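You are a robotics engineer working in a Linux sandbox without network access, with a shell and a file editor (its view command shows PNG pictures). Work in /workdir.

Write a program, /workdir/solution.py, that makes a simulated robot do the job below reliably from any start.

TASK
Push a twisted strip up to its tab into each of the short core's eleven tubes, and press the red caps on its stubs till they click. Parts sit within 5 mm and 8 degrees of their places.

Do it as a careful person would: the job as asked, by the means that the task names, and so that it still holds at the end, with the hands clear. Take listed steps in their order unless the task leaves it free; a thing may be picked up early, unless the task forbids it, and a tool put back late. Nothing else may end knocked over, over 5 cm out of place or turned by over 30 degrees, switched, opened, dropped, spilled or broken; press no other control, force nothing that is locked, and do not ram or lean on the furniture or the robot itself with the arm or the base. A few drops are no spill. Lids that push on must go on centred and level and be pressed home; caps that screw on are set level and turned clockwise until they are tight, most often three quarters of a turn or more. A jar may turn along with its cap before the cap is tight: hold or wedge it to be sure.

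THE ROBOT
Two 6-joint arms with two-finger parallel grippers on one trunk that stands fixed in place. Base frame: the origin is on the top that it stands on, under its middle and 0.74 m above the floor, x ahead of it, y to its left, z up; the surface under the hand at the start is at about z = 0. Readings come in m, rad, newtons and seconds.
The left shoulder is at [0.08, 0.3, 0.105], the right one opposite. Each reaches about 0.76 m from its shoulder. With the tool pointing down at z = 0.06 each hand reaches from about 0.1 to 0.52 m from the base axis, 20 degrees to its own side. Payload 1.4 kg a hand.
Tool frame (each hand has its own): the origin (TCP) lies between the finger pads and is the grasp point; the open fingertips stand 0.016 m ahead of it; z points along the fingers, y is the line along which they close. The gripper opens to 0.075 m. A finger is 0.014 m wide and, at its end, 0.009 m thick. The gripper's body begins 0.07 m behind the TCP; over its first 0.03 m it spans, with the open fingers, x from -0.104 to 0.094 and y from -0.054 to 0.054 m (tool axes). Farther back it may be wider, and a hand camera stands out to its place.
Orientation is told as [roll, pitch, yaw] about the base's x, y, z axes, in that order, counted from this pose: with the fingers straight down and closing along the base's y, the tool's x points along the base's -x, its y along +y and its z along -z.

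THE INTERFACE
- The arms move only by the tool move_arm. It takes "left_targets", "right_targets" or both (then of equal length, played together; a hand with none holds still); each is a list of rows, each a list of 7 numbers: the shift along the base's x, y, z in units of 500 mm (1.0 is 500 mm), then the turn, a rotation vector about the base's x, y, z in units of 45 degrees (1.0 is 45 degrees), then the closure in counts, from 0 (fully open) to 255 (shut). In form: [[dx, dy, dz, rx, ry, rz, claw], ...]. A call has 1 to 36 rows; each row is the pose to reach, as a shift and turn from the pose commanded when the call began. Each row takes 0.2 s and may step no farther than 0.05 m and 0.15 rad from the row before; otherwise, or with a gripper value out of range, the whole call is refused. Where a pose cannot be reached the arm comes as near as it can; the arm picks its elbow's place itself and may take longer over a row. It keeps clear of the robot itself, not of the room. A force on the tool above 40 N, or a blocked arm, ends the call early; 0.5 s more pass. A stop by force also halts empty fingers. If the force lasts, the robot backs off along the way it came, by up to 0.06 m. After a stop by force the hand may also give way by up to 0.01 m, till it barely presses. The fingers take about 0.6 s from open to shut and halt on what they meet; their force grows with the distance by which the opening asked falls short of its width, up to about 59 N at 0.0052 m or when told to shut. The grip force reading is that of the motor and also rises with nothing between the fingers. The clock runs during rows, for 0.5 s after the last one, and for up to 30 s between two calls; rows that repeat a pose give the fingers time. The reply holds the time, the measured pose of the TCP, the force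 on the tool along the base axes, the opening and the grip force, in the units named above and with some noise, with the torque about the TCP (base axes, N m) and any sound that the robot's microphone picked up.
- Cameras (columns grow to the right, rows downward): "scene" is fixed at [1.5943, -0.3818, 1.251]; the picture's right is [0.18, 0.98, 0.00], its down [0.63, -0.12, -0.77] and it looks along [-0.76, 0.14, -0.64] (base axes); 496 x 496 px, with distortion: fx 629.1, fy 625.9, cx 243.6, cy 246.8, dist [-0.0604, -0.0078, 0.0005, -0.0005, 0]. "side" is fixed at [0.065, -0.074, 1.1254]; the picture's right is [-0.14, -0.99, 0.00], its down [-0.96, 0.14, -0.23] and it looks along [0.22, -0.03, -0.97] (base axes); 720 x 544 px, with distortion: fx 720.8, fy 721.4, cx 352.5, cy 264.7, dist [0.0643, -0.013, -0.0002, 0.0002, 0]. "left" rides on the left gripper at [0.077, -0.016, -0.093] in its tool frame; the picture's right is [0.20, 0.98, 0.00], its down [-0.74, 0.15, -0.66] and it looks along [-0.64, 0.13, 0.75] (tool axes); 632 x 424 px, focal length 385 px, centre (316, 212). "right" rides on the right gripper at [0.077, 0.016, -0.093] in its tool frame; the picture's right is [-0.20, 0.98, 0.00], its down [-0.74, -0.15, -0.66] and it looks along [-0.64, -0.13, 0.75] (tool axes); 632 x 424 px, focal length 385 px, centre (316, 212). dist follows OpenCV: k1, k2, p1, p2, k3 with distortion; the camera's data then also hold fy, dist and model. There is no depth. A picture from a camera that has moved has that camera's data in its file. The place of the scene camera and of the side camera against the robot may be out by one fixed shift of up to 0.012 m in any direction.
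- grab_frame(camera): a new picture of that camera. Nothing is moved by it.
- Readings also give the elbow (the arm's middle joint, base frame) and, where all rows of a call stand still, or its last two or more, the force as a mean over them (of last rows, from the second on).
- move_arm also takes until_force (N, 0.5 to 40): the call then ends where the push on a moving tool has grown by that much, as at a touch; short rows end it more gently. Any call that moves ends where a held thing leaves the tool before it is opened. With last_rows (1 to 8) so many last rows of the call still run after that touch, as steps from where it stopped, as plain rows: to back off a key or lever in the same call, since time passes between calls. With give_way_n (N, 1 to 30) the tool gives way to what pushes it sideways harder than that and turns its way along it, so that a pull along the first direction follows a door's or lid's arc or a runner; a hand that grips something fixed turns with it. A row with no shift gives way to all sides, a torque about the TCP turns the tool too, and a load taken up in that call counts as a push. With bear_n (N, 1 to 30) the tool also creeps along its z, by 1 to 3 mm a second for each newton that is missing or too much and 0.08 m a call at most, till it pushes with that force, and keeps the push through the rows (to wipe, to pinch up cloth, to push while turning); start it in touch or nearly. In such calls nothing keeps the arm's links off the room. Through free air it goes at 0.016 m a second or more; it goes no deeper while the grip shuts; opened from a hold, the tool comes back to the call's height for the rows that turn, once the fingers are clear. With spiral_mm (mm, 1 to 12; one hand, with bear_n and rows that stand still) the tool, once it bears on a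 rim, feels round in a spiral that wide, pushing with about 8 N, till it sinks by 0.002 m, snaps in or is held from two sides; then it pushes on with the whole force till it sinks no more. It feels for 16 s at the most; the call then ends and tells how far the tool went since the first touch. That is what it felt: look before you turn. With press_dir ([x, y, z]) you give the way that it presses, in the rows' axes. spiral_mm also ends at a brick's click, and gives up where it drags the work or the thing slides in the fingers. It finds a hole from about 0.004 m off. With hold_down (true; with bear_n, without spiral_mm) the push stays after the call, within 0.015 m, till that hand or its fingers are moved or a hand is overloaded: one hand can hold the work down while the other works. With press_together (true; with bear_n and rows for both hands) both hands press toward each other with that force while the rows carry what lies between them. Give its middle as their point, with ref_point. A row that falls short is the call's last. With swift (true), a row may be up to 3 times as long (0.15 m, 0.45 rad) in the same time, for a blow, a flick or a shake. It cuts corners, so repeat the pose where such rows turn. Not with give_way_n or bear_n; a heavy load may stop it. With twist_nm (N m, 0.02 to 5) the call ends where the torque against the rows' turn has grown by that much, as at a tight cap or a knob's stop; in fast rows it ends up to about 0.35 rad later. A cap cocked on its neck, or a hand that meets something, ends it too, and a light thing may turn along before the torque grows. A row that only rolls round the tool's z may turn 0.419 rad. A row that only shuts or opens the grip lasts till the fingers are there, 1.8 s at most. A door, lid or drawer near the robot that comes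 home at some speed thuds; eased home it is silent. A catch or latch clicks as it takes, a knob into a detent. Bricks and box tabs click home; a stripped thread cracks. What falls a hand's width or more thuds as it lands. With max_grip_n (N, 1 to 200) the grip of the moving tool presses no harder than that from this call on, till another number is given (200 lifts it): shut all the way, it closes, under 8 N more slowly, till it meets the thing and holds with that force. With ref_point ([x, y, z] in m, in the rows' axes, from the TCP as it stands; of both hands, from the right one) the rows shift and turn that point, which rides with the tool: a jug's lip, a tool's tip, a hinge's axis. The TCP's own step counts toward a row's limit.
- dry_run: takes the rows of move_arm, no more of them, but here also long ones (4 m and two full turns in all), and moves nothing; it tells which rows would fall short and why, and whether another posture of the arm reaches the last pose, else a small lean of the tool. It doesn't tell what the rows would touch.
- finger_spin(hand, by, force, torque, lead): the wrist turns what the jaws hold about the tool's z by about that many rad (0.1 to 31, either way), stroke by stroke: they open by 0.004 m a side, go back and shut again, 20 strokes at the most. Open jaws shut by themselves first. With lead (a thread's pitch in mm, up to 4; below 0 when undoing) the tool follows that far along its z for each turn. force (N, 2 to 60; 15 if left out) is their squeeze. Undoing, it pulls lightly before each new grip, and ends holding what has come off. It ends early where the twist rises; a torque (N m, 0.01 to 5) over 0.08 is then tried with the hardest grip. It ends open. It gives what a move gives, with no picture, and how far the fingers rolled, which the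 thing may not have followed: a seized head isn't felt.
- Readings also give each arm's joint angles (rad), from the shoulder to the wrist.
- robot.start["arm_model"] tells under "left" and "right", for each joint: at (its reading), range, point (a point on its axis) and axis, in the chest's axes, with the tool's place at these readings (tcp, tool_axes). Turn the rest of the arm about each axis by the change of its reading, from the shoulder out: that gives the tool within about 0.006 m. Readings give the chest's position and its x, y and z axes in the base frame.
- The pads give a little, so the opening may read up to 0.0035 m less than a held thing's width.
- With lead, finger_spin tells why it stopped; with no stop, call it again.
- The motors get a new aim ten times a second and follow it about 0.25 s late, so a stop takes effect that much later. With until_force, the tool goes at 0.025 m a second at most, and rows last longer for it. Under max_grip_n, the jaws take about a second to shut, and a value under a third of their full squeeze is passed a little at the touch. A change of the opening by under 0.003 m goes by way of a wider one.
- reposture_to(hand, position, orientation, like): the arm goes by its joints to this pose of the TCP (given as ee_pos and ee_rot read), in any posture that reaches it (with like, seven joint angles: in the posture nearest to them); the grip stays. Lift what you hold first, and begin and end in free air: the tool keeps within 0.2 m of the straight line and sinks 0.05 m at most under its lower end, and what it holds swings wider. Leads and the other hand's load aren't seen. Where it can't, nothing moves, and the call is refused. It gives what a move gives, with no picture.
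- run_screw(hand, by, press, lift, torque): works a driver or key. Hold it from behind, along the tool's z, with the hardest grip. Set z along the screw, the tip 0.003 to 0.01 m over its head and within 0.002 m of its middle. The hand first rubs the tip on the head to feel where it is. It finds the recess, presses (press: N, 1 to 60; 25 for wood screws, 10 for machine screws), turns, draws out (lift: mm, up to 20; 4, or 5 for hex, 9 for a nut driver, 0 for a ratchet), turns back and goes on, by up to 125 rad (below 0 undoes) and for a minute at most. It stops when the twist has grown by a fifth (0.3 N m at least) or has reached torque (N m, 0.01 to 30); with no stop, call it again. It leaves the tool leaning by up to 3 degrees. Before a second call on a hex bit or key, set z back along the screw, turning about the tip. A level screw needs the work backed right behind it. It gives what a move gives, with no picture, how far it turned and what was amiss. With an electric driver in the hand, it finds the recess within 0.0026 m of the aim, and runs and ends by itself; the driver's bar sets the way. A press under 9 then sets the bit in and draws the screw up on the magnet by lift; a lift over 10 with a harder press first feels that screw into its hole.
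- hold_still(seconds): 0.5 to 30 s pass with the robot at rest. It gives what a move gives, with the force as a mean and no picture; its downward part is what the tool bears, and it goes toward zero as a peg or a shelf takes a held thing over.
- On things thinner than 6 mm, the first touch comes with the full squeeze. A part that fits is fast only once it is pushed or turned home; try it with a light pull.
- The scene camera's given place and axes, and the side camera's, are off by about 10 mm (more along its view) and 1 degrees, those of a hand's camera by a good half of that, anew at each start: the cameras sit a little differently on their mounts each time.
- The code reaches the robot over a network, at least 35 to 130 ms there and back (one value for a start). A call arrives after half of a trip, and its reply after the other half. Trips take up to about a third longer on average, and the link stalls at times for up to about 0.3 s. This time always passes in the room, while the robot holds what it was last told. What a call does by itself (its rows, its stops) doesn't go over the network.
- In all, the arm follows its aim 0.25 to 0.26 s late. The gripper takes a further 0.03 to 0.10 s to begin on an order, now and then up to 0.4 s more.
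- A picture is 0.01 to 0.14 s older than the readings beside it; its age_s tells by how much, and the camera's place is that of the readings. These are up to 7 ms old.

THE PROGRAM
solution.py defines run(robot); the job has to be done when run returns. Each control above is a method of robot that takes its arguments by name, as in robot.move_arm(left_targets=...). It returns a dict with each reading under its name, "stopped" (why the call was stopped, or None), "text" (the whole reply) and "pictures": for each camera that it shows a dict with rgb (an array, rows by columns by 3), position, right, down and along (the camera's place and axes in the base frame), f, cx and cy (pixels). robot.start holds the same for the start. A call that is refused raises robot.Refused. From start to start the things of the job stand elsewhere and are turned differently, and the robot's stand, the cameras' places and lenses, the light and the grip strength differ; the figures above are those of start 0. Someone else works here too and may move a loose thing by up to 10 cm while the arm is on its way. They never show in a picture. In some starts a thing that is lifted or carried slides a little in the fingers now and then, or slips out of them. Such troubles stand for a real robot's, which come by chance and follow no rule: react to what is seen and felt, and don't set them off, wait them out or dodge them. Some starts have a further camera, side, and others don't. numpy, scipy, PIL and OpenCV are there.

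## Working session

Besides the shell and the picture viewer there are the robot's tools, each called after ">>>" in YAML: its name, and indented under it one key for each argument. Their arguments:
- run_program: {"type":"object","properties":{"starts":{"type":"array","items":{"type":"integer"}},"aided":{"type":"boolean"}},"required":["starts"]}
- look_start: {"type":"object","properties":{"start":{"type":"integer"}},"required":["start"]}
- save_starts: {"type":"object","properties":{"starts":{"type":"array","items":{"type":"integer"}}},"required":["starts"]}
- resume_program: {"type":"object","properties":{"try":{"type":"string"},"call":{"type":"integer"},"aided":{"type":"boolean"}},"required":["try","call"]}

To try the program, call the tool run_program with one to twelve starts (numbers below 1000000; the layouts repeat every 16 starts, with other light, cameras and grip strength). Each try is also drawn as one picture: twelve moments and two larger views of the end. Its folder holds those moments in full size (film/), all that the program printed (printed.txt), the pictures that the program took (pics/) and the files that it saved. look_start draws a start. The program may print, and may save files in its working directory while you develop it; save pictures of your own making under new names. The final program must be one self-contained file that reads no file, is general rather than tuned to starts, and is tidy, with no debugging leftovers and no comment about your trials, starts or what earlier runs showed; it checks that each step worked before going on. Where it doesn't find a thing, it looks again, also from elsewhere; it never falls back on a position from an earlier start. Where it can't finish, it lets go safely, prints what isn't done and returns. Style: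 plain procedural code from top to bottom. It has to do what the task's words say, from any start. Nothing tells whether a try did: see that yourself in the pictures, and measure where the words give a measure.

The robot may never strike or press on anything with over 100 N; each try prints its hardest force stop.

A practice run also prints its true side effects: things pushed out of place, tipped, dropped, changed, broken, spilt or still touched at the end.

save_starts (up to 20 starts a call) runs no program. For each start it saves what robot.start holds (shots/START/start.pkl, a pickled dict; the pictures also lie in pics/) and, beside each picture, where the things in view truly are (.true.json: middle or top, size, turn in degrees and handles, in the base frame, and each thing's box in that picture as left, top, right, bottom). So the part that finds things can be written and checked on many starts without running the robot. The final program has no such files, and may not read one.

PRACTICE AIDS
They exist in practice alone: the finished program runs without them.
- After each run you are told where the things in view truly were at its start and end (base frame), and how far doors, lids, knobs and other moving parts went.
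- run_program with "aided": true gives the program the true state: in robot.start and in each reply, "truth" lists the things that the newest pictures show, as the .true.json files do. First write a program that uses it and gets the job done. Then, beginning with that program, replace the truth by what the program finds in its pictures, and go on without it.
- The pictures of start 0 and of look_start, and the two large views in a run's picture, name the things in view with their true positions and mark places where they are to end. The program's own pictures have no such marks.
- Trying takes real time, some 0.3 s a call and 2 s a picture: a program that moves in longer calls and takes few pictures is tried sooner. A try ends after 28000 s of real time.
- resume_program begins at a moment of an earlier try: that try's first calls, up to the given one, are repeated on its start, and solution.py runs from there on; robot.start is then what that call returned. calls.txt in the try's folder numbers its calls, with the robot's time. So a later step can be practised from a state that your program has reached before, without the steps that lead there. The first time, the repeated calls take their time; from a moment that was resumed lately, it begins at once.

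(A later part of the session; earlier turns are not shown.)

View /workdir/v/m.png

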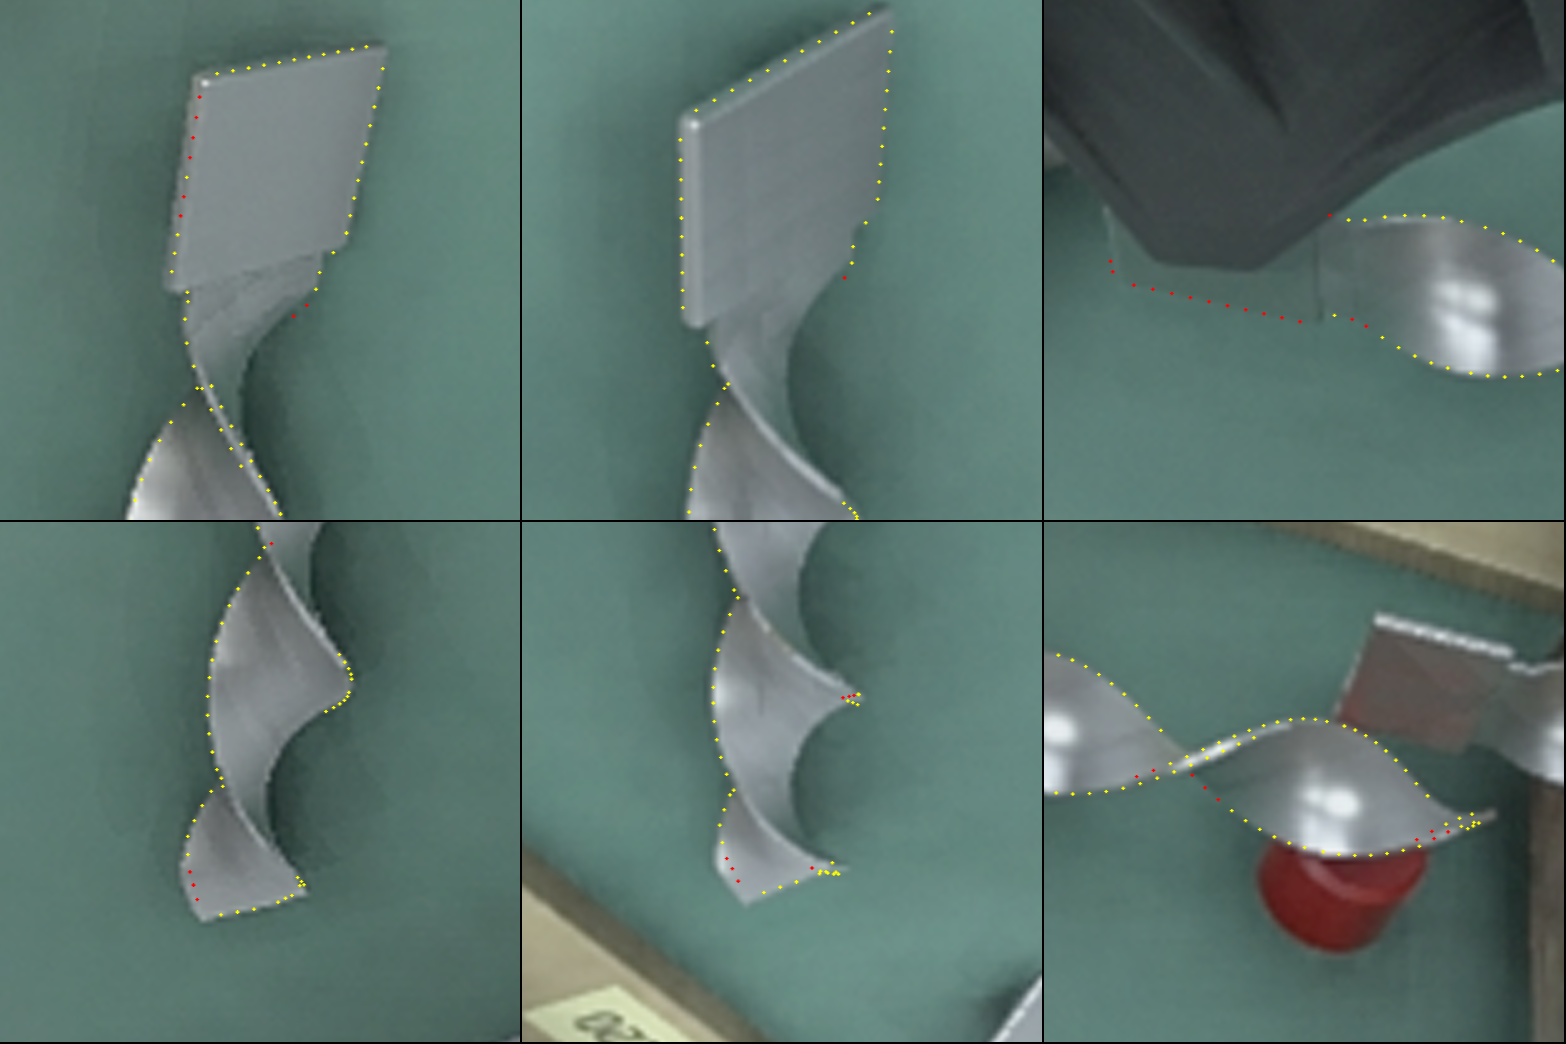

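```bash
cd /workdir/dev; wc -l *.py; cat p1_base.py p2_see.py
```

```text
    43 ba0.py
    11 build.py
    81 core0.py
     5 dbg1.py
    34 fake.py
    97 harness.py
    29 kfit.py
    90 kin0.py
    25 lab.py
    24 m1.py
    32 m2.py
    21 m3.py
   194 p1_base.py
   214 p2_see.py
   173 p3_strip.py
   117 p4_map.py
   261 p5_move.py
    82 p6_find.py
   217 p7_strips.py
   187 p8_insert.py
     7 t1.py
    15 t10.py
    16 t11.py
     8 t12.py
    28 t13.py
    20 t14.py
    22 t15.py
    21 t16.py
    18 t17.py
    40 t18.py
    14 t2.py
    18 t3.py
     6 t4.py
    13 t5.py
    23 t6.py
    20 t7.py
    24 t8.py
    15 t9.py
     7 util.py
    15 x1.py
  2287 total
"""Push eleven twisted strips into the short core's tubes, then press the red caps onto its stubs.

The hand cameras calibrate both arms on the core and map the loose parts. One hand holds a strip
by its tab while the other hand's camera guides it into the tube.
"""
import itertools

import cv2
import numpy as np
from scipy.spatial import cKDTree
from scipy.spatial.distance import cdist
from scipy.spatial.transform import Rotation

HANDS = ("left", "right")
SIDE = {"left": 1.0, "right": -1.0}
OTHER = {"left": "right", "right": "left"}
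EX, EY, EZ = np.eye(3)
DOWN = np.diag([-1.0, 1.0, -1.0])
DEG = np.pi / 180

# The arm: link lengths, the forearm's bend, the tool's offset from the roll axis, joint ranges.
UPPER, FORE, BEND, WRIST, TOOL, CRANK = 0.264, 0.2522, 0.2402, 0.074, 0.166, 0.0443
Q_LOW = np.array([-2.0, -1.535, 0.035, -1.535, -1.535, -2.059])
Q_HIGH = np.array([2.0, 2.059, 3.054, 1.535, 1.535, 2.059])
FULL_OPENING, FINGER_TIP = 0.075, 0.013
# A finger's cross-sections in the tool frame: z, the x of its sloping back, its thickness.
FINGER = np.array([(0.012, -0.006, 0.0025), (-0.014, -0.027, 0.007), (-0.033, -0.043, 0.0145),
                   (-0.048, -0.062, 0.021), (-0.058, -0.097, 0.027), (-0.070, -0.097, 0.029)])

# The core. Its frame lies in the middle mouth, with x along the tubes and z up.
TUBES, TUBE_PITCH, TUBE_RADIUS, TUBE_Z = 11, 0.028, 0.0105, 0.045
MOUTHS = np.outer(5 - np.arange(TUBES), EY) * TUBE_PITCH
LABEL = (0.0476, 0.0778, -0.0901, -0.0198, 0.0214)
STUBS, STUB_TOP, COLLAR_TOP = ((0.0565, 0.135), (0.0565, -0.135)), 0.0855, 0.071
# Boxes in its frame, with z from the table: body, brackets, clamp, stubs; the racks' plates and combs.
FIXTURES = np.array([[(0, 0.12), (-0.166, 0.166), (0, 0.067)], [(0, 0.115), (-0.192, 0.192), (0, 0.03)],
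                     [(0.085, 0.16), (-0.016, 0.016), (0, 0.11)]]
                    + [[(x - 0.01, x + 0.01), (y - 0.01, y + 0.01), (0, STUB_TOP)] for x, y in STUBS]
                    + [[x, y, (0, z)] for y in ((0.198, 0.403), (-0.37, -0.198))
                       for x, z in (((-0.103, 0.067), 0.008), ((-0.074, -0.048), 0.025), ((0.011, 0.055), 0.029))])
WALL = 0.6

# All that the program knows: readings, commands, calibration and the map of the parts.
W = {}


# ---------------------------------------------------------------- geometry

def rot(v):
    return cv2.Rodrigues(np.asarray(v, float))[0]


def rotvec(R):
    return Rotation.from_matrix(R).as_rotvec()


def pose(R=np.eye(3), p=(0, 0, 0)):
    T = np.eye(4)
    T[:3, :3], T[:3, 3] = R, p
    return T


def inv(T):
    return pose(T[:3, :3].T, -T[:3, :3].T @ T[:3, 3])


def apply(T, X):
    return np.asarray(X) @ T[:3, :3].T + T[:3, 3]


def nudge(T, x):
    """T moved by a shift and a turn that are given in its own axes."""
    return T @ pose(rot(x[3:6]), x[:3])


def gap(A, B):
    """The shift and turn, in A's axes, that lead from A to B."""
    D = inv(A) @ B
    return np.r_[D[:3, 3], rotvec(D[:3, :3])]


def shifted(T, d):
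    return pose(T[:3, :3], T[:3, 3] + d)


def unit(v):
    return v / (np.linalg.norm(v, axis=-1, keepdims=True) + 1e-12)


def heading(T):
    return np.arctan2(T[1, 0], T[0, 0])


def wrap(a, period=2 * np.pi):
    return (a + period / 2) % period - period / 2


# ---------------------------------------------------------------- kinematics

def arm_chain(h, q):
    """The tool's pose, and the shoulder, elbow, pitch joint and wrist centre."""
    pitch = q[1] + q[2] + q[3]
    angles = np.array([q[1], q[1] + q[2] - BEND, pitch])
    lengths = np.array([UPPER, FORE, WRIST])
    out = 0.02 + np.r_[0, np.cumsum(lengths * np.sin(angles))]
    up = 0.105 + np.r_[0, np.cumsum(lengths * np.cos(angles))]
    joints = np.c_[0.06 + out * np.cos(q[0]), 0.3 * SIDE[h] + out * np.sin(q[0]), up]
    R = rot(EZ * q[0]) @ rot(EY * pitch) @ rot(EX * q[4]) @ rot(EZ * q[5])
    return pose(R, joints[3] + R @ (CRANK, 0, TOOL)), joints


def fk(h, q):
    return arm_chain(h, q)[0]


def ik(h, T):
    """Joint angles for a tool pose, whatever their ranges; None where it is too far."""
    R = T[:3, :3]
    w = T[:3, 3] - R @ (CRANK, 0, TOOL) - (0.06, 0.3 * SIDE[h], 0.105)
    turn = np.arctan2(w[1], w[0])
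    M = rot(-EZ * turn) @ R
    pitch = np.arctan2(M[0, 2], M[2, 2]) % (2 * np.pi)
    out = np.hypot(w[0], w[1]) - 0.02 - WRIST * np.sin(pitch)
    up = w[2] - WRIST * np.cos(pitch)
    c = (out ** 2 + up ** 2 - UPPER ** 2 - FORE ** 2) / (2 * UPPER * FORE)
    if abs(c) >= 1:
        return None
    elbow = np.arccos(c)
    lean = np.arctan2(out, up) - np.arctan2(FORE * np.sin(elbow), UPPER + FORE * np.cos(elbow))
    return np.array([turn, lean, elbow + BEND, pitch - lean - elbow - BEND,
                     -np.arcsin(np.clip(M[1, 2], -1, 1)), np.arctan2(M[1, 0], M[1, 1])])


def read_pose(h):
    r = W["reply"]
    return pose(Rotation.from_euler("xyz", r[h + "_ee_rot"]).as_matrix() @ DOWN, r[h + "_ee_pos"])


def given_pose(picture):
    u, _, vt = np.linalg.svd(np.c_[picture["right"], picture["down"], picture["along"]])
    return pose(u @ vt, picture["position"])


# ---------------------------------------------------------------- calibration
# Unknowns: for each arm six joint offsets and six errors of its camera's mount; the core's x, y, yaw.

def offsets(h, x=None):
    k = 12 * HANDS.index(h)
    return (W["cal"] if x is None else x)[k:k + 6]


def mount(h, x=None):
    k = 12 * HANDS.index(h) + 6
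    return nudge(W["mount"][h], (W["cal"] if x is None else x)[k:k + 6])


def camera_pose(h, q, x=None):
    return fk(h, q + offsets(h, x)) @ mount(h, x)


def core_pose(x=None):
    cx, cy, yaw = (W["cal"] if x is None else x)[24:]
    return pose(rot(EZ * yaw), (cx, cy, TUBE_Z))


def start_calibration(start):
    arm = np.r_[np.array([0.7, 1.2, 1.0, 1.5, 1.6, 1.6]) * DEG, 0.004, 0.004, 0.008, [0.5 * DEG] * 3]
    W["mount"] = {h: inv(read_pose(h)) @ given_pose(start["pictures"][h]) for h in HANDS}
    W["cal"] = np.r_[np.zeros(24), 0.33, -0.1, 0.0]
    W["cov"] = np.diag(np.r_[arm, arm, 0.3, 0.3, 0.3] ** 2)
    W["tints"] = {h: [] for h in HANDS}


def slopes(f, x):
    return np.array([(f(x + 1e-6 * e) - f(x - 1e-6 * e)) / 2e-6 for e in np.eye(len(x))]).T


def learn(residual, noise):
    """An iterated Kalman update of the calibration from a residual that should be zero."""
    x = W["cal"]
    for _ in range(3):
        J = slopes(residual, x)
        gain = W["cov"] @ J.T @ np.linalg.inv(J @ W["cov"] @ J.T + noise)
        x = W["cal"] - gain @ (residual(x) + J @ (W["cal"] - x))
    keep = np.eye(len(x)) - gain @ J
    W["cal"], W["cov"] = x, keep @ W["cov"] @ keep.T + gain @ noise @ gain.T


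def joint_play(view, T):
    """The covariance that the joints' play gives to a pose T measured in this view."""
    h, q = view["hand"], view["q"]
    seen = inv(camera_pose(h, q)) @ T
    J = slopes(lambda d: gap(T, camera_pose(h, q + d) @ seen), np.zeros(6))
    return J @ np.diag((np.array([0.2, 0.1, 0.1, 0.15, 0.2, 0.2]) * DEG) ** 2) @ J.T


# ---------------------------------------------------------------- pictures

def make_view(h, picture, opening):
    q = ik(h, given_pose(picture) @ inv(W["mount"][h]))
    rgb = cv2.GaussianBlur(picture["rgb"].astype(np.float32), (0, 0), 0.7)
    view = {"hand": h, "q": q, "T": camera_pose(h, q), "rgb": rgb, "grey": rgb.mean(2),
            "f": picture["f"], "centre": np.array([picture["cx"], picture["cy"]])}
    hidden = np.ones(rgb.shape[:2], np.uint8)
    hidden[1:-1, 1:-1] = 0
    for part in hand_parts(opening):
        cover(view, hidden, apply(fk(h, q + offsets(h)), part))
    view["free"] = 1 - cv2.dilate(hidden, np.ones((7, 7))).astype(np.float32)
    add_colours(view)
    return view


def hand_parts(opening):
    """The fingers and their rail as convex pieces, each given by its corners in the tool frame."""
    parts = [np.array(list(itertools.product((-0.098, 0.010), (-0.053, 0.053), (-0.068, -0.096))))]
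    for side in (1, -1):
        for pair in zip(FINGER, FINGER[1:]):
            parts.append(np.array([(x, side * (opening / 2 + y), z) for z, back, thick in pair
                                   for x in (back, 0.008) for y in (0, thick)]))
    return parts


def cover(view, mask, corners):
    """Paint a convex body into a mask."""
    if apply(inv(view["T"]), corners)[:, 2].min() > 0.005:
        cv2.fillConvexPoly(mask, cv2.convexHull(np.round(project(view, corners)).astype(np.int32)), 1)


def project(view, X, T=np.eye(4)):
    Y = apply(inv(view["T"]) @ T, X)
    return Y[..., :2] / np.maximum(Y[..., 2:], 0.01) * view["f"] + view["centre"]


def on_plane(view, uv, z):
    """Where the rays through pixels meet the level plane at height z."""
    uv = np.asarray(uv, float)
    rays = np.concatenate([(uv - view["centre"]) / view["f"], np.ones(uv.shape[:-1] + (1,))], -1)
    rays = rays @ view["T"][:3, :3].T
    return view["T"][:3, 3] + rays * (z - view["T"][2, 3]) / np.minimum(rays[..., 2:], -1e-3)


def sample(image, uv):
    """Values between pixels; zero outside the picture."""
    flat = np.clip(uv, -9, 9999).reshape(-1, 2).astype(np.float32)
    rows = np.resize(flat, (len(flat) // 1024 + 1, 1024, 2))
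    values = cv2.remap(image, rows, None, cv2.INTER_LINEAR).reshape((-1,) + image.shape[2:])
    return values[:len(flat)].reshape(uv.shape[:-1] + image.shape[2:])


def edge_normals(view, T, X, along, outward):
    """Pixels of edge points, and the normals there that point to the side of `outward`."""
    uv = project(view, X, T)
    n = unit(project(view, X + 1e-4 * along, T) - uv)[:, ::-1] * (1, -1)
    return uv, n * np.sign(np.sum(n * (project(view, X + 1e-4 * outward, T) - uv), 1))[:, None]


def find_edges(image, uv, n, reach):
    """How far along each normal the image rises most steeply, and by how much a pixel."""
    s = np.arange(-reach - 0.5, reach + 0.6, 0.25)
    values = sample(image, uv[:, None] + s[:, None] * n[:, None])
    rise, s = values[:, 4:] - values[:, :-4], s[2:-2]
    if rise.ndim == 3:
        rise = np.linalg.norm(rise, axis=2)
    best = np.argmax(rise * np.exp(-0.5 * (s / reach) ** 2), 1)
    strength = rise[np.arange(len(best)), best]
    weight = np.clip(rise - 0.5 * strength[:, None], 0, None) * (abs(s - s[best, None]) < 1.6) + 1e-9
    return weight @ s / weight.sum(1), strength


def edge_slopes(view, T, X, n):
    """How edge points move along their normals, in pixels, as T is nudged."""
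    C = inv(view["T"]) @ T
    Y = apply(C, X)
    pull = np.c_[n, -np.sum(n * Y[:, :2], 1) / Y[:, 2]] * view["f"] / Y[:, 2:] @ C[:3, :3]
    return np.c_[pull, np.cross(X, pull)]


def fit_outline(views, T, measure, cov, reaches, prior=None):
    """Fit a pose to edges. measure(view, T, reach) gives points, normals, misses and weights.

    A seventh unknown is the swelling of outlines by blur. Returns the pose, what the pictures
    alone tell about it (an information matrix) and the share of edge points that agree.
    """
    prior = T if prior is None else prior
    stiffness = np.zeros((7, 7))
    stiffness[:6, :6], stiffness[6, 6] = np.linalg.inv(cov), 1 / 0.3 ** 2
    swell, info, agree = 0.0, np.zeros((7, 7)), 0.0
    for reach in reaches:
        found = [(view,) + measure(view, T, reach) for view in views]
        J = np.vstack([np.c_[edge_slopes(v, T, X, n), np.ones(len(X))] for v, X, n, _, _ in found])
        miss = np.concatenate([f[3] for f in found]) - swell
        trust = np.concatenate([f[4] for f in found])
        x = np.zeros(7)
        for scale in (0.5, 0.3, 0.2):
            weight = trust / (1 + ((miss - J @ x) / (0.2 + scale * reach)) ** 2) ** 2
            info = J.T @ (J * weight[:, None])
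            pull = J.T @ (weight * miss) - stiffness @ np.r_[gap(prior, T), swell]
            x = np.linalg.solve(info + stiffness, pull)
        agree = np.sum((abs(miss - J @ x) < 0.8) & (trust > 0)) / max(len(miss), 20)
        T, swell = nudge(T, x), swell + x[6]
    info = info[:6, :6] - np.outer(info[:6, 6], info[6, :6]) / (info[6, 6] + stiffness[6, 6])
    return T, info, agree


# ---------------------------------------------------------------- the core

def core_edges():
    """Points on the mouths and round the label: place, direction, and the way to the bright side."""
    a = np.arange(28) * 2 * np.pi / 28
    ring = np.tile(np.c_[0 * a, np.cos(a), np.sin(a)], (TUBES, 1))
    X, along, bright = [np.repeat(MOUTHS, 28, 0) + TUBE_RADIUS * ring], [np.cross(EX, ring)], [ring]
    x0, x1, y0, y1, z = LABEL
    corners = np.array([(x0, y0, z), (x1, y0, z), (x1, y1, z), (x0, y1, z)])
    for p, q in zip(corners, np.roll(corners, -1, 0)):
        s = np.linspace(0.08, 0.92, int(np.linalg.norm(q - p) / 0.0025))[:, None]
        X.append(p + s * (q - p))
        along.append(0 * s + unit(q - p))
        bright.append(0 * s + np.cross(EZ, unit(q - p)))
    return np.vstack(X), np.vstack(along), np.vstack(bright)


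def measure_core(view, T, reach):
    X, along, bright = core_edges()
    uv, n = edge_normals(view, T, X, along, bright)
    use = sample(view["free"], uv) > 0.99
    use[:28 * TUBES] &= np.repeat(~W["filled"], 28)
    miss, strength = find_edges(view["grey"], uv[use], n[use], reach)
    return X[use], n[use], miss, np.clip(strength / 2 - 0.7, 0, 1)


def dark_ovals(view):
    """Middle and longer axis, in pixels, of all that looks like a tube's mouth."""
    ovals = []
    for level in np.geomspace(130, 10, 26):
        outlines = cv2.findContours((view["grey"] < level).astype(np.uint8), cv2.RETR_LIST,
                                    cv2.CHAIN_APPROX_NONE)[0]
        for c in outlines:
            if not 20 < len(c) < 300 or cv2.contourArea(c, True) > -35:
                continue
            middle, (a, b), angle = cv2.fitEllipse(c)
            if not 0 < b < 4 * a or any(np.hypot(*(o[:2] - middle)) < a / 2 for o in ovals):
                continue
            radii = np.hypot(*((c[:, 0] - middle) @ rot(EZ * angle * DEG)[:2, :2] / (a / 2, b / 2)).T)
            if np.std(radii) * a / 2 < 0.5 + 0.01 * a and abs(radii.mean() - 1) < 0.03:
                ovals.append(np.array([*middle, b]))
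    return np.array(ovals).reshape(-1, 3)


def row_of_mouths(view):
    """Pixels and places of the longest evenly spaced row of mouths, from left to right."""
    ovals = dark_ovals(view)
    X = on_plane(view, ovals[:, :2], TUBE_Z)
    size = ovals[:, 2] * apply(inv(view["T"]), X)[:, 2] / view["f"]
    keep = (size > 0.013) & (size < 0.034)
    uv, X, best = ovals[keep, :2], X[keep], []
    for i, j in itertools.permutations(range(len(X)), 2):
        d = X[j] - X[i]
        if abs(np.linalg.norm(d) - TUBE_PITCH) > 0.01 or d[1] > -abs(d[0]):
            continue
        row = [i, j]
        while len(row) <= TUBES:
            off = np.linalg.norm(X - (2 * X[row[-1]] - X[row[-2]]), axis=1)
            if off.min() > 0.005:
                break
            row.append(off.argmin())
        best = max(best, row, key=len)
    return uv[best], X[best]


def core_spread(view):
    """How far the core may seem out of place in this view, as a covariance."""
    T, h, q = core_pose(), view["hand"], view["q"]
    J = slopes(lambda x: gap(T, view["T"] @ inv(camera_pose(h, q, x)) @ core_pose(x)), W["cal"])
    return J @ W["cov"] @ J.T + joint_play(view, T)


def match_mouths(view):
    """The core's pose as the mouths' middles give it, or None if it's unclear which is which."""
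    uv, X = row_of_mouths(view)
    if len(uv) < 5:
        return None
    T, cov = core_pose(), core_spread(view)
    place = 5 - apply(inv(T), X)[:, 1] / TUBE_PITCH - np.arange(len(X))
    first = 0 if len(uv) == TUBES else int(round(place.mean()))
    if len(uv) != TUBES and (cov[1, 1] > 0.005 ** 2 or not 0 <= first <= TUBES - len(uv)):
        return None
    mouths, x = MOUTHS[first:first + len(uv)], np.zeros(6)
    for _ in range(6):
        J = slopes(lambda d: project(view, mouths, nudge(T, d)).ravel(), x)
        miss = (uv - project(view, mouths, nudge(T, x))).ravel() + J @ x
        x = np.linalg.solve(J.T @ J + np.linalg.inv(cov), J.T @ miss)
    return nudge(T, x)


def sight_core(view, afresh=False):
    """Find the core in a view, refine the calibration, and set the view's pose by the core."""
    guess = match_mouths(view) if afresh else core_pose()
    if guess is None:
        return False
    spread = 4 * core_spread(view)
    T, info, agree = fit_outline([view], guess, measure_core, spread, (5, 4, 3, 2, 1.5, 1.5), core_pose())
    noise = np.linalg.inv(info + np.eye(6)) + np.diag([0.0002] * 3 + [0.002] * 3) ** 2
    if agree < 0.35 or np.trace(noise[:3, :3]) > 0.003 ** 2:
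        return False
    h, q, seen = view["hand"], view["q"], inv(view["T"]) @ T
    learn(lambda x: gap(core_pose(x), camera_pose(h, q, x) @ seen), noise + joint_play(view, T))
    view["T"] = core_pose() @ inv(seen)
    return True
```

```bash
cd /workdir/dev; cat p3_strip.py p4_map.py
```

```text
# ---------------------------------------------------------------- strips
# A strip's frame lies in its middle, with x toward the tip and z across the tab.

TIP, TAB_END, SHOULDER, TWIST_START, HALF_TURN = 0.071, -0.071, -0.049, -0.044, 0.040
HALF_WIDTH, HALF_TAB, HALF_THICK = 0.009, 0.012, 0.0006
TAPER_START, HALF_TIP = 0.061, 0.005
LEFT_HANDED = 1.0


def twist(x):
    return LEFT_HANDED * np.pi * np.maximum(x - TWIST_START, 0) / HALF_TURN


def half_width(x):
    return np.where(x < SHOULDER, HALF_TAB, np.interp(x, (TAPER_START, TIP), (HALF_WIDTH, HALF_TIP)))


def strip_point(x, across):
    """The point at x along a strip and at -1 to 1 across it."""
    r = across * half_width(x)
    return np.stack([x + 0 * r, r * np.sin(twist(x)), r * np.cos(twist(x))], -1)


def strip_edges():
    """Points on a strip's rim: place, direction, the way out of the sheet, the sheet's normal."""
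    xs = np.r_[np.arange(-0.069, -0.050, 0.002), np.arange(-0.047, 0.0705, 0.002)]
    X, along, out = [], [], []
    for side in (1, -1):
        X.append(strip_point(xs, side))
        along.append(unit(strip_point(xs + 1e-4, side) - X[-1]))
        out.append(unit(X[-1] * (0, 1, 1)))
    for x, across, way in ((TAB_END, np.linspace(-0.85, 0.85, 11), -EX),
                           (SHOULDER - 1e-6, np.array([-0.88, 0.88]), EX),
                           (TIP, np.array([-0.5, 0, 0.5]), EX)):
        X.append(strip_point(np.full(len(across), x), across))
        along.append(0 * X[-1] + unit(strip_point(np.array(x), 1) * (0, 1, 1)))
        out.append(0 * X[-1] + way)
    X, along, out = np.vstack(X), np.vstack(along), np.vstack(out)
    return X, along, out, unit(np.cross(along, out))


STRIP_EDGES = strip_edges()
STATIONS = np.r_[TAB_END, SHOULDER - 1e-6, SHOULDER, np.linspace(TWIST_START, TIP, 39)]
STRIP_RIMS = np.stack([strip_point(STATIONS, s) for s in (1, 0, -1)], 1)
STRIP_SHAPE = np.vstack([strip_point(np.linspace(TAB_END, TIP, 27), s) for s in (1, 0, -1)])


def draw_strip(view, T, canvas, value=1):
    uv = np.round(np.clip(project(view, STRIP_RIMS, T), -999, 1999) * 8).astype(np.int32)
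    for k in range(len(uv) - 1):
        for j in (0, 1):
            cv2.fillPoly(canvas, [uv[[k, k, k + 1, k + 1], [j, j + 1, j + 1, j]]], value, shift=3)
    return canvas


def add_colours(view):
    """Balance the colours on the green mat, and tell for each pixel how much bare metal it shows."""
    rgb = view["rgb"] + 1
    tint = np.log(rgb[..., ::2] / rgb[..., 1:2])
    green = (tint[..., 0] < -0.17) & (tint.sum(2) < -0.3) & (rgb[..., 1] > 35) & (view["free"] > 0)
    tints = W["tints"][view["hand"]]
    if green.sum() > 5000:
        tints.append(np.median(tint[green], 0))
    white = np.exp(np.median(tints, 0) + (0.33, 0.075)) if tints else (1, 1)
    r, g, b = rgb[..., 0] / np.float32(white[0]), rgb[..., 1], rgb[..., 2] / np.float32(white[1])
    metal = np.minimum.reduce([(r - 0.72 * g) / 0.28, (b - 0.78 * g) / 0.22, (g - 0.6 * r) / 0.4, g])
    view["metal"] = np.maximum(metal, 0)
    view["pure"] = view["metal"] / g
    view["red"] = np.clip((r - 1.4 * np.maximum(g, b)) / (r + 10), 0, 1)
    view["mat"] = ((r < 0.85 * g) & (b > 0.8 * g)).astype(np.float32)


def measure_strip(view, T, reach):
    X, along, out, normal = STRIP_EDGES
    eye = unit(apply(inv(T), view["T"][:3, 3]) - X)
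    X = np.vstack([X + HALF_THICK * normal, X - HALF_THICK * normal])
    along, out, eye = np.tile(along, (2, 1)), np.tile(out, (2, 1)), np.tile(eye, (2, 1))
    normal = np.vstack([normal, -normal])
    rim_seen, face_seen = np.sum(out * eye, 1), np.sum(normal * eye, 1)
    uv, n = edge_normals(view, T, X, along, out + normal)
    covered = sample(draw_strip(view, T, np.zeros(view["grey"].shape, np.uint8)), uv + 1.8 * n) > 0
    outline = (rim_seen > 0) != (face_seen > 0)
    use = (outline & ~covered | (rim_seen > 0.8)) & (sample(view["free"], uv) > 0.99) & ~in_core(apply(T, X))
    miss, strength = find_edges(-view["metal"], uv[use], n[use], reach)
    return X[use], n[use], miss, np.clip((strength - 3) / 12, 0, 1)


def strip_support(view, T):
    """Millimetres of this strip's outline that the picture bears out, and that it could show."""
    X, _, miss, weight = measure_strip(view, T, 1.5)
    return 2 * np.sum(weight * np.exp(-(miss / 0.9) ** 2)), 2 * len(X)


def strip_guesses(view, skip):
    """Likely poses, from blobs of metal that line up like a strip's lobes."""
    pure = np.where(view["free"] > 0, np.where(skip, 0, np.clip(2.5 * view["pure"] - 1, -1, 1)), 0)
    pure = pure.astype(np.float32)
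    lobe = 0.007 * view["f"] / view["T"][2, 3]
    bright = np.clip(view["metal"] / (np.median(view["grey"]) + 10), 0, 1) * (pure > 0)
    blobs = cv2.GaussianBlur(bright, (0, 0), 0.45 * lobe) - cv2.GaussianBlur(bright, (0, 0), 1.6 * lobe)
    peaks = (blobs == cv2.dilate(blobs, np.ones((int(2 * lobe) | 1,) * 2))) & (blobs > 0.12)
    rows, cols = np.nonzero(peaks)
    order = np.argsort(-blobs[rows, cols])[:40]
    yaw, roll = (g.ravel() for g in np.meshgrid(np.arange(72) * 5 * DEG, np.arange(6) * 30 * DEG))
    xs = np.arange(-0.068, 0.069, 0.004)
    guesses = []
    for uv in np.c_[cols, rows][order]:
        best = []
        for z in (0.009, 0.028):
            spot = on_plane(view, uv, z)
            if not on_mat(spot):
                continue
            axis = np.c_[np.cos(yaw), np.sin(yaw), 0 * yaw]
            side = unit(np.cross(view["T"][:3, 3] - spot, axis))
            tab = np.cos(roll)[:, None] * np.cross(axis, side) + np.sin(roll)[:, None] * side
            R = np.stack([axis, np.cross(tab, axis), tab], 2)
            lobe_x = wrap(TWIST_START + HALF_TURN * (0.5 - LEFT_HANDED * roll / np.pi) - 0.01, HALF_TURN) + 0.01
            middle = spot - lobe_x[:, None] * axis
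            spine = middle[:, None] + xs[:, None] * axis[:, None]
            rim = np.einsum("hij,xj->hxi", R, strip_point(xs, 1))
            wide = abs(np.einsum("hxi,hi->hx", rim, side))[..., None]
            margin = (wide + 0.0035) * side[:, None]
            inside = sum(sample(pure, project(view, spine + s * rim)) for s in (-0.5, 0.5))
            outside = sum(sample(pure, project(view, spine + s * margin)) for s in (-1, 1))
            score = np.sum((inside + 0.6) * (0.15 + wide[..., 0] / 0.009) - 0.5 * (outside + 2), 1) / len(xs)
            best += [(score[k], pose(R[k], middle[k])) for k in np.argsort(-score)[:1]]
        if best and max(b[0] for b in best) > 0.05:
            guesses.append(max(best, key=lambda b: b[0]))
    return [g[1] for g in sorted(guesses, key=lambda g: -g[0])]


def spread(T, along, across, up, roll, tilt, yaw):
    """A strip's covariance from spreads (m, degrees) that are told as for a strip lying level."""
    side = unit(np.cross(EZ, T[:3, 0]))
    R = np.kron(np.eye(2), T[:3, :3].T @ np.c_[T[:3, 0], side, np.cross(T[:3, 0], side)])
    return R @ np.diag(np.array([along, across, up, roll * DEG, tilt * DEG, yaw * DEG]) ** 2) @ R.T


def look_alikes(T):
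    """Poses that put the lobes in the same places: slid along the screw, and end for end."""
    flipped = nudge(T, (0, 0, 0, 0, 0, np.pi))
    flipped = nudge(flipped, (0, 0, 0, -2 * twist(0.0), 0, 0))
    return [nudge(S, (d, 0, 0, -LEFT_HANDED * np.pi * d / HALF_TURN, 0, 0))
            for S, shifts in ((T, (-0.04, -0.02, -0.01, 0.01, 0.02, 0.04)), (flipped, np.arange(-0.02, 0.061, 0.01)))
            for d in shifts]


def fit_strip(views, T, rough=True):
    """The best pose near T, whichever end is the tab; with its support and information."""
    def fitted(S, reaches):
        S, info, _ = fit_outline(views, S, measure_strip, spread(S, 0.004, 0.004, 0.006, 20, 5, 5), reaches)
        return sum(strip_support(v, S)[0] for v in views), S, info

    best = fitted(T, (7, 5, 4, 3, 2, 1.5) if rough else (4, 3, 2, 1.5))
    for _ in range(2):
        rivals = sorted(look_alikes(best[1]), key=lambda S: -sum(strip_support(v, S)[0] for v in views))
        rival = max((fitted(S, (4, 3, 2, 1.5)) for S in rivals[:3]), key=lambda r: r[0])
        if rival[0] <= best[0] + 2:
            break
        best = rival
    return best


def on_mat(p):
    x, y, _ = apply(inv(core_pose()), p)
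    return -0.34 < x < 0.22 and abs(y) < 0.61 and not (-0.002 < x < 0.2 and abs(y) < 0.175)


def in_core(X):
    Y = apply(inv(core_pose()), X)
    return (Y[:, 0] > -0.002) & (Y[:, 0] < 0.13) & (abs(Y[:, 1]) < 0.16)


# ---------------------------------------------------------------- caps
# A cap's frame lies in its middle, with z up.

CAP_RADIUS, CAP_HEIGHT = 0.012, 0.019
RING = np.c_[np.cos(np.arange(36) * 10 * DEG), np.sin(np.arange(36) * 10 * DEG), np.zeros(36)]
CAP_RIMS = np.vstack([CAP_RADIUS * RING + s * EZ * CAP_HEIGHT / 2 for s in (1, -1)])
CAP_SHAPE = np.vstack([CAP_RIMS[::3], CAP_RADIUS * RING[::3], CAP_RIMS[:36:6] * (0.5, 0.5, 1)])


def measure_cap(view, T, reach):
    eye = apply(inv(T), view["T"][:3, 3])
    facing = RING @ eye - CAP_RADIUS
    rims = np.r_[(facing > 0) != (eye[2] > CAP_HEIGHT / 2), (facing > 0) != (eye[2] < -CAP_HEIGHT / 2)]
    turn = np.arccos(min(CAP_RADIUS / np.hypot(*eye[:2]), 1))
    flanks = np.repeat([rot(EZ * s * turn) @ unit(eye * (1, 1, 0)) for s in (1, -1)], 6, 0)
    heights = np.tile(np.linspace(-0.4, 0.4, 6), 2) * CAP_HEIGHT
    X = np.vstack([CAP_RIMS[rims], CAP_RADIUS * flanks + np.outer(heights, EZ)])
    along = np.vstack([np.cross(EZ, CAP_RIMS[rims]) / CAP_RADIUS, 0 * flanks + EZ])
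    uv, n = edge_normals(view, T, X, along, unit(X))
    use = sample(view["free"], uv) > 0.99
    miss, strength = find_edges(-view["red"], uv[use], n[use], reach)
    return X[use], n[use], miss, np.clip(8 * strength - 0.2, 0, 1)


def fit_cap(view, T, shift=0.005, rise=0.005, tilt=1.0):
    cov = np.diag(np.array([shift, shift, rise, tilt * DEG, tilt * DEG, 0.01 * DEG]) ** 2)
    T, _, agree = fit_outline([view], T, measure_cap, cov, (8, 6, 4, 3, 2, 2))
    return T, agree


def red_spots(view, z):
    """Where red patches of a cap's size would be, were their middles at height z."""
    _, _, stats, middles = cv2.connectedComponentsWithStats((view["red"] > 0.3).astype(np.uint8))
    spots = on_plane(view, middles[1:], z)
    area = stats[1:, 4] * (apply(inv(view["T"]), spots)[:, 2] / view["f"]) ** 2
    return spots[(area > 0.00015) & (area < 0.0012)]


# ---------------------------------------------------------------- the map of loose parts

SPINE = np.outer(np.linspace(TAB_END, TIP, 15), EX)


def in_sight(view, X):
    """The share of these points that a view shows."""
    ahead = apply(inv(view["T"]), X)[:, 2] > 0.03
    return np.mean((sample(view["free"], project(view, X)) > 0.99) & ahead)


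def overlap(A, B):
    """The share of strip A that lies along strip B."""
    X = apply(inv(B) @ A, SPINE)
    return np.mean((np.hypot(X[:, 1], X[:, 2]) < 0.008) & (abs(X[:, 0]) < TIP + 0.005))


def same_strip(view, A, B):
    flat = [pose(T[:3, :3], on_plane(view, project(view, T[:3, 3]), 0.01)) for T in (A, B)]
    return max(overlap(A, B), overlap(*flat)) > 0.3 and abs(A[:3, 0] @ B[:3, 0]) > 0.95


def strip_sighting(view, guess, rough):
    """A strip near the guess as this view shows it, or None."""
    support, T, _ = fit_strip([view], guess, rough)
    possible = strip_support(view, T)[1]
    heights = apply(T, SPINE)[:, 2]
    if support < max(110, 0.5 * possible) or not -0.005 < heights.min() < 0.05 or not on_mat(T[:3, 3]):
        return None
    whole = in_sight(view, apply(T, SPINE * 1.06)) == 1
    return {"T": T, "support": support, "whole": whole and support > 0.62 * possible, "fails": 0}


def map_strips(view):
    found, skip = [], np.zeros(view["grey"].shape, np.uint8)

    def consider(guess, rough):
        seen = strip_sighting(view, guess, rough)
        twins = [s for s in found if seen and same_strip(view, seen["T"], s["T"])]
        if seen and all(seen["support"] > s["support"] for s in twins):
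            found[:] = [s for s in found if not any(s is t for t in twins)] + [seen]
            if seen["whole"]:
                draw_strip(view, seen["T"], skip)

    for known in W["strips"]:
        if in_sight(view, apply(known["T"], SPINE)) > 0.6:
            consider(known["T"], True)
    for guess in strip_guesses(view, cv2.dilate(skip, np.ones((5, 5))) > 0):
        if not any(s["whole"] and same_strip(view, guess, s["T"]) for s in found):
            consider(guess, True)
    kept = []
    for known in W["strips"]:
        twins = [s for s in found if same_strip(view, known["T"], s["T"])]
        if twins and (twins[0]["whole"] or not known["whole"] and twins[0]["support"] > known["support"]):
            known.update(twins[0], fails=known["fails"])
        if twins or in_sight(view, apply(known["T"], SPINE)) < 0.9:
            kept.append(known)
        found = [s for s in found if not any(s is t for t in twins)]
    W["strips"] = kept + found


def map_caps(view):
    found = []
    for spot in red_spots(view, CAP_HEIGHT / 2):
        if on_mat(spot):
            T, agree = fit_cap(view, pose(p=spot))
            whole = agree > 0.6 and in_sight(view, apply(T, CAP_RIMS)) == 1
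            found.append({"T": T if whole else pose(p=spot), "whole": whole, "fails": 0})
    kept = []
    for known in W["caps"]:
        twins = [c for c in found if np.linalg.norm((c["T"] - known["T"])[:2, 3]) < 0.02]
        if twins and (twins[0]["whole"] or not known["whole"]):
            known.update(twins[0], fails=known["fails"])
        if twins or in_sight(view, apply(known["T"], CAP_RIMS)) < 0.9:
            kept.append(known)
        found = [c for c in found if not any(c is t for t in twins)]
    W["caps"] = kept + found
```

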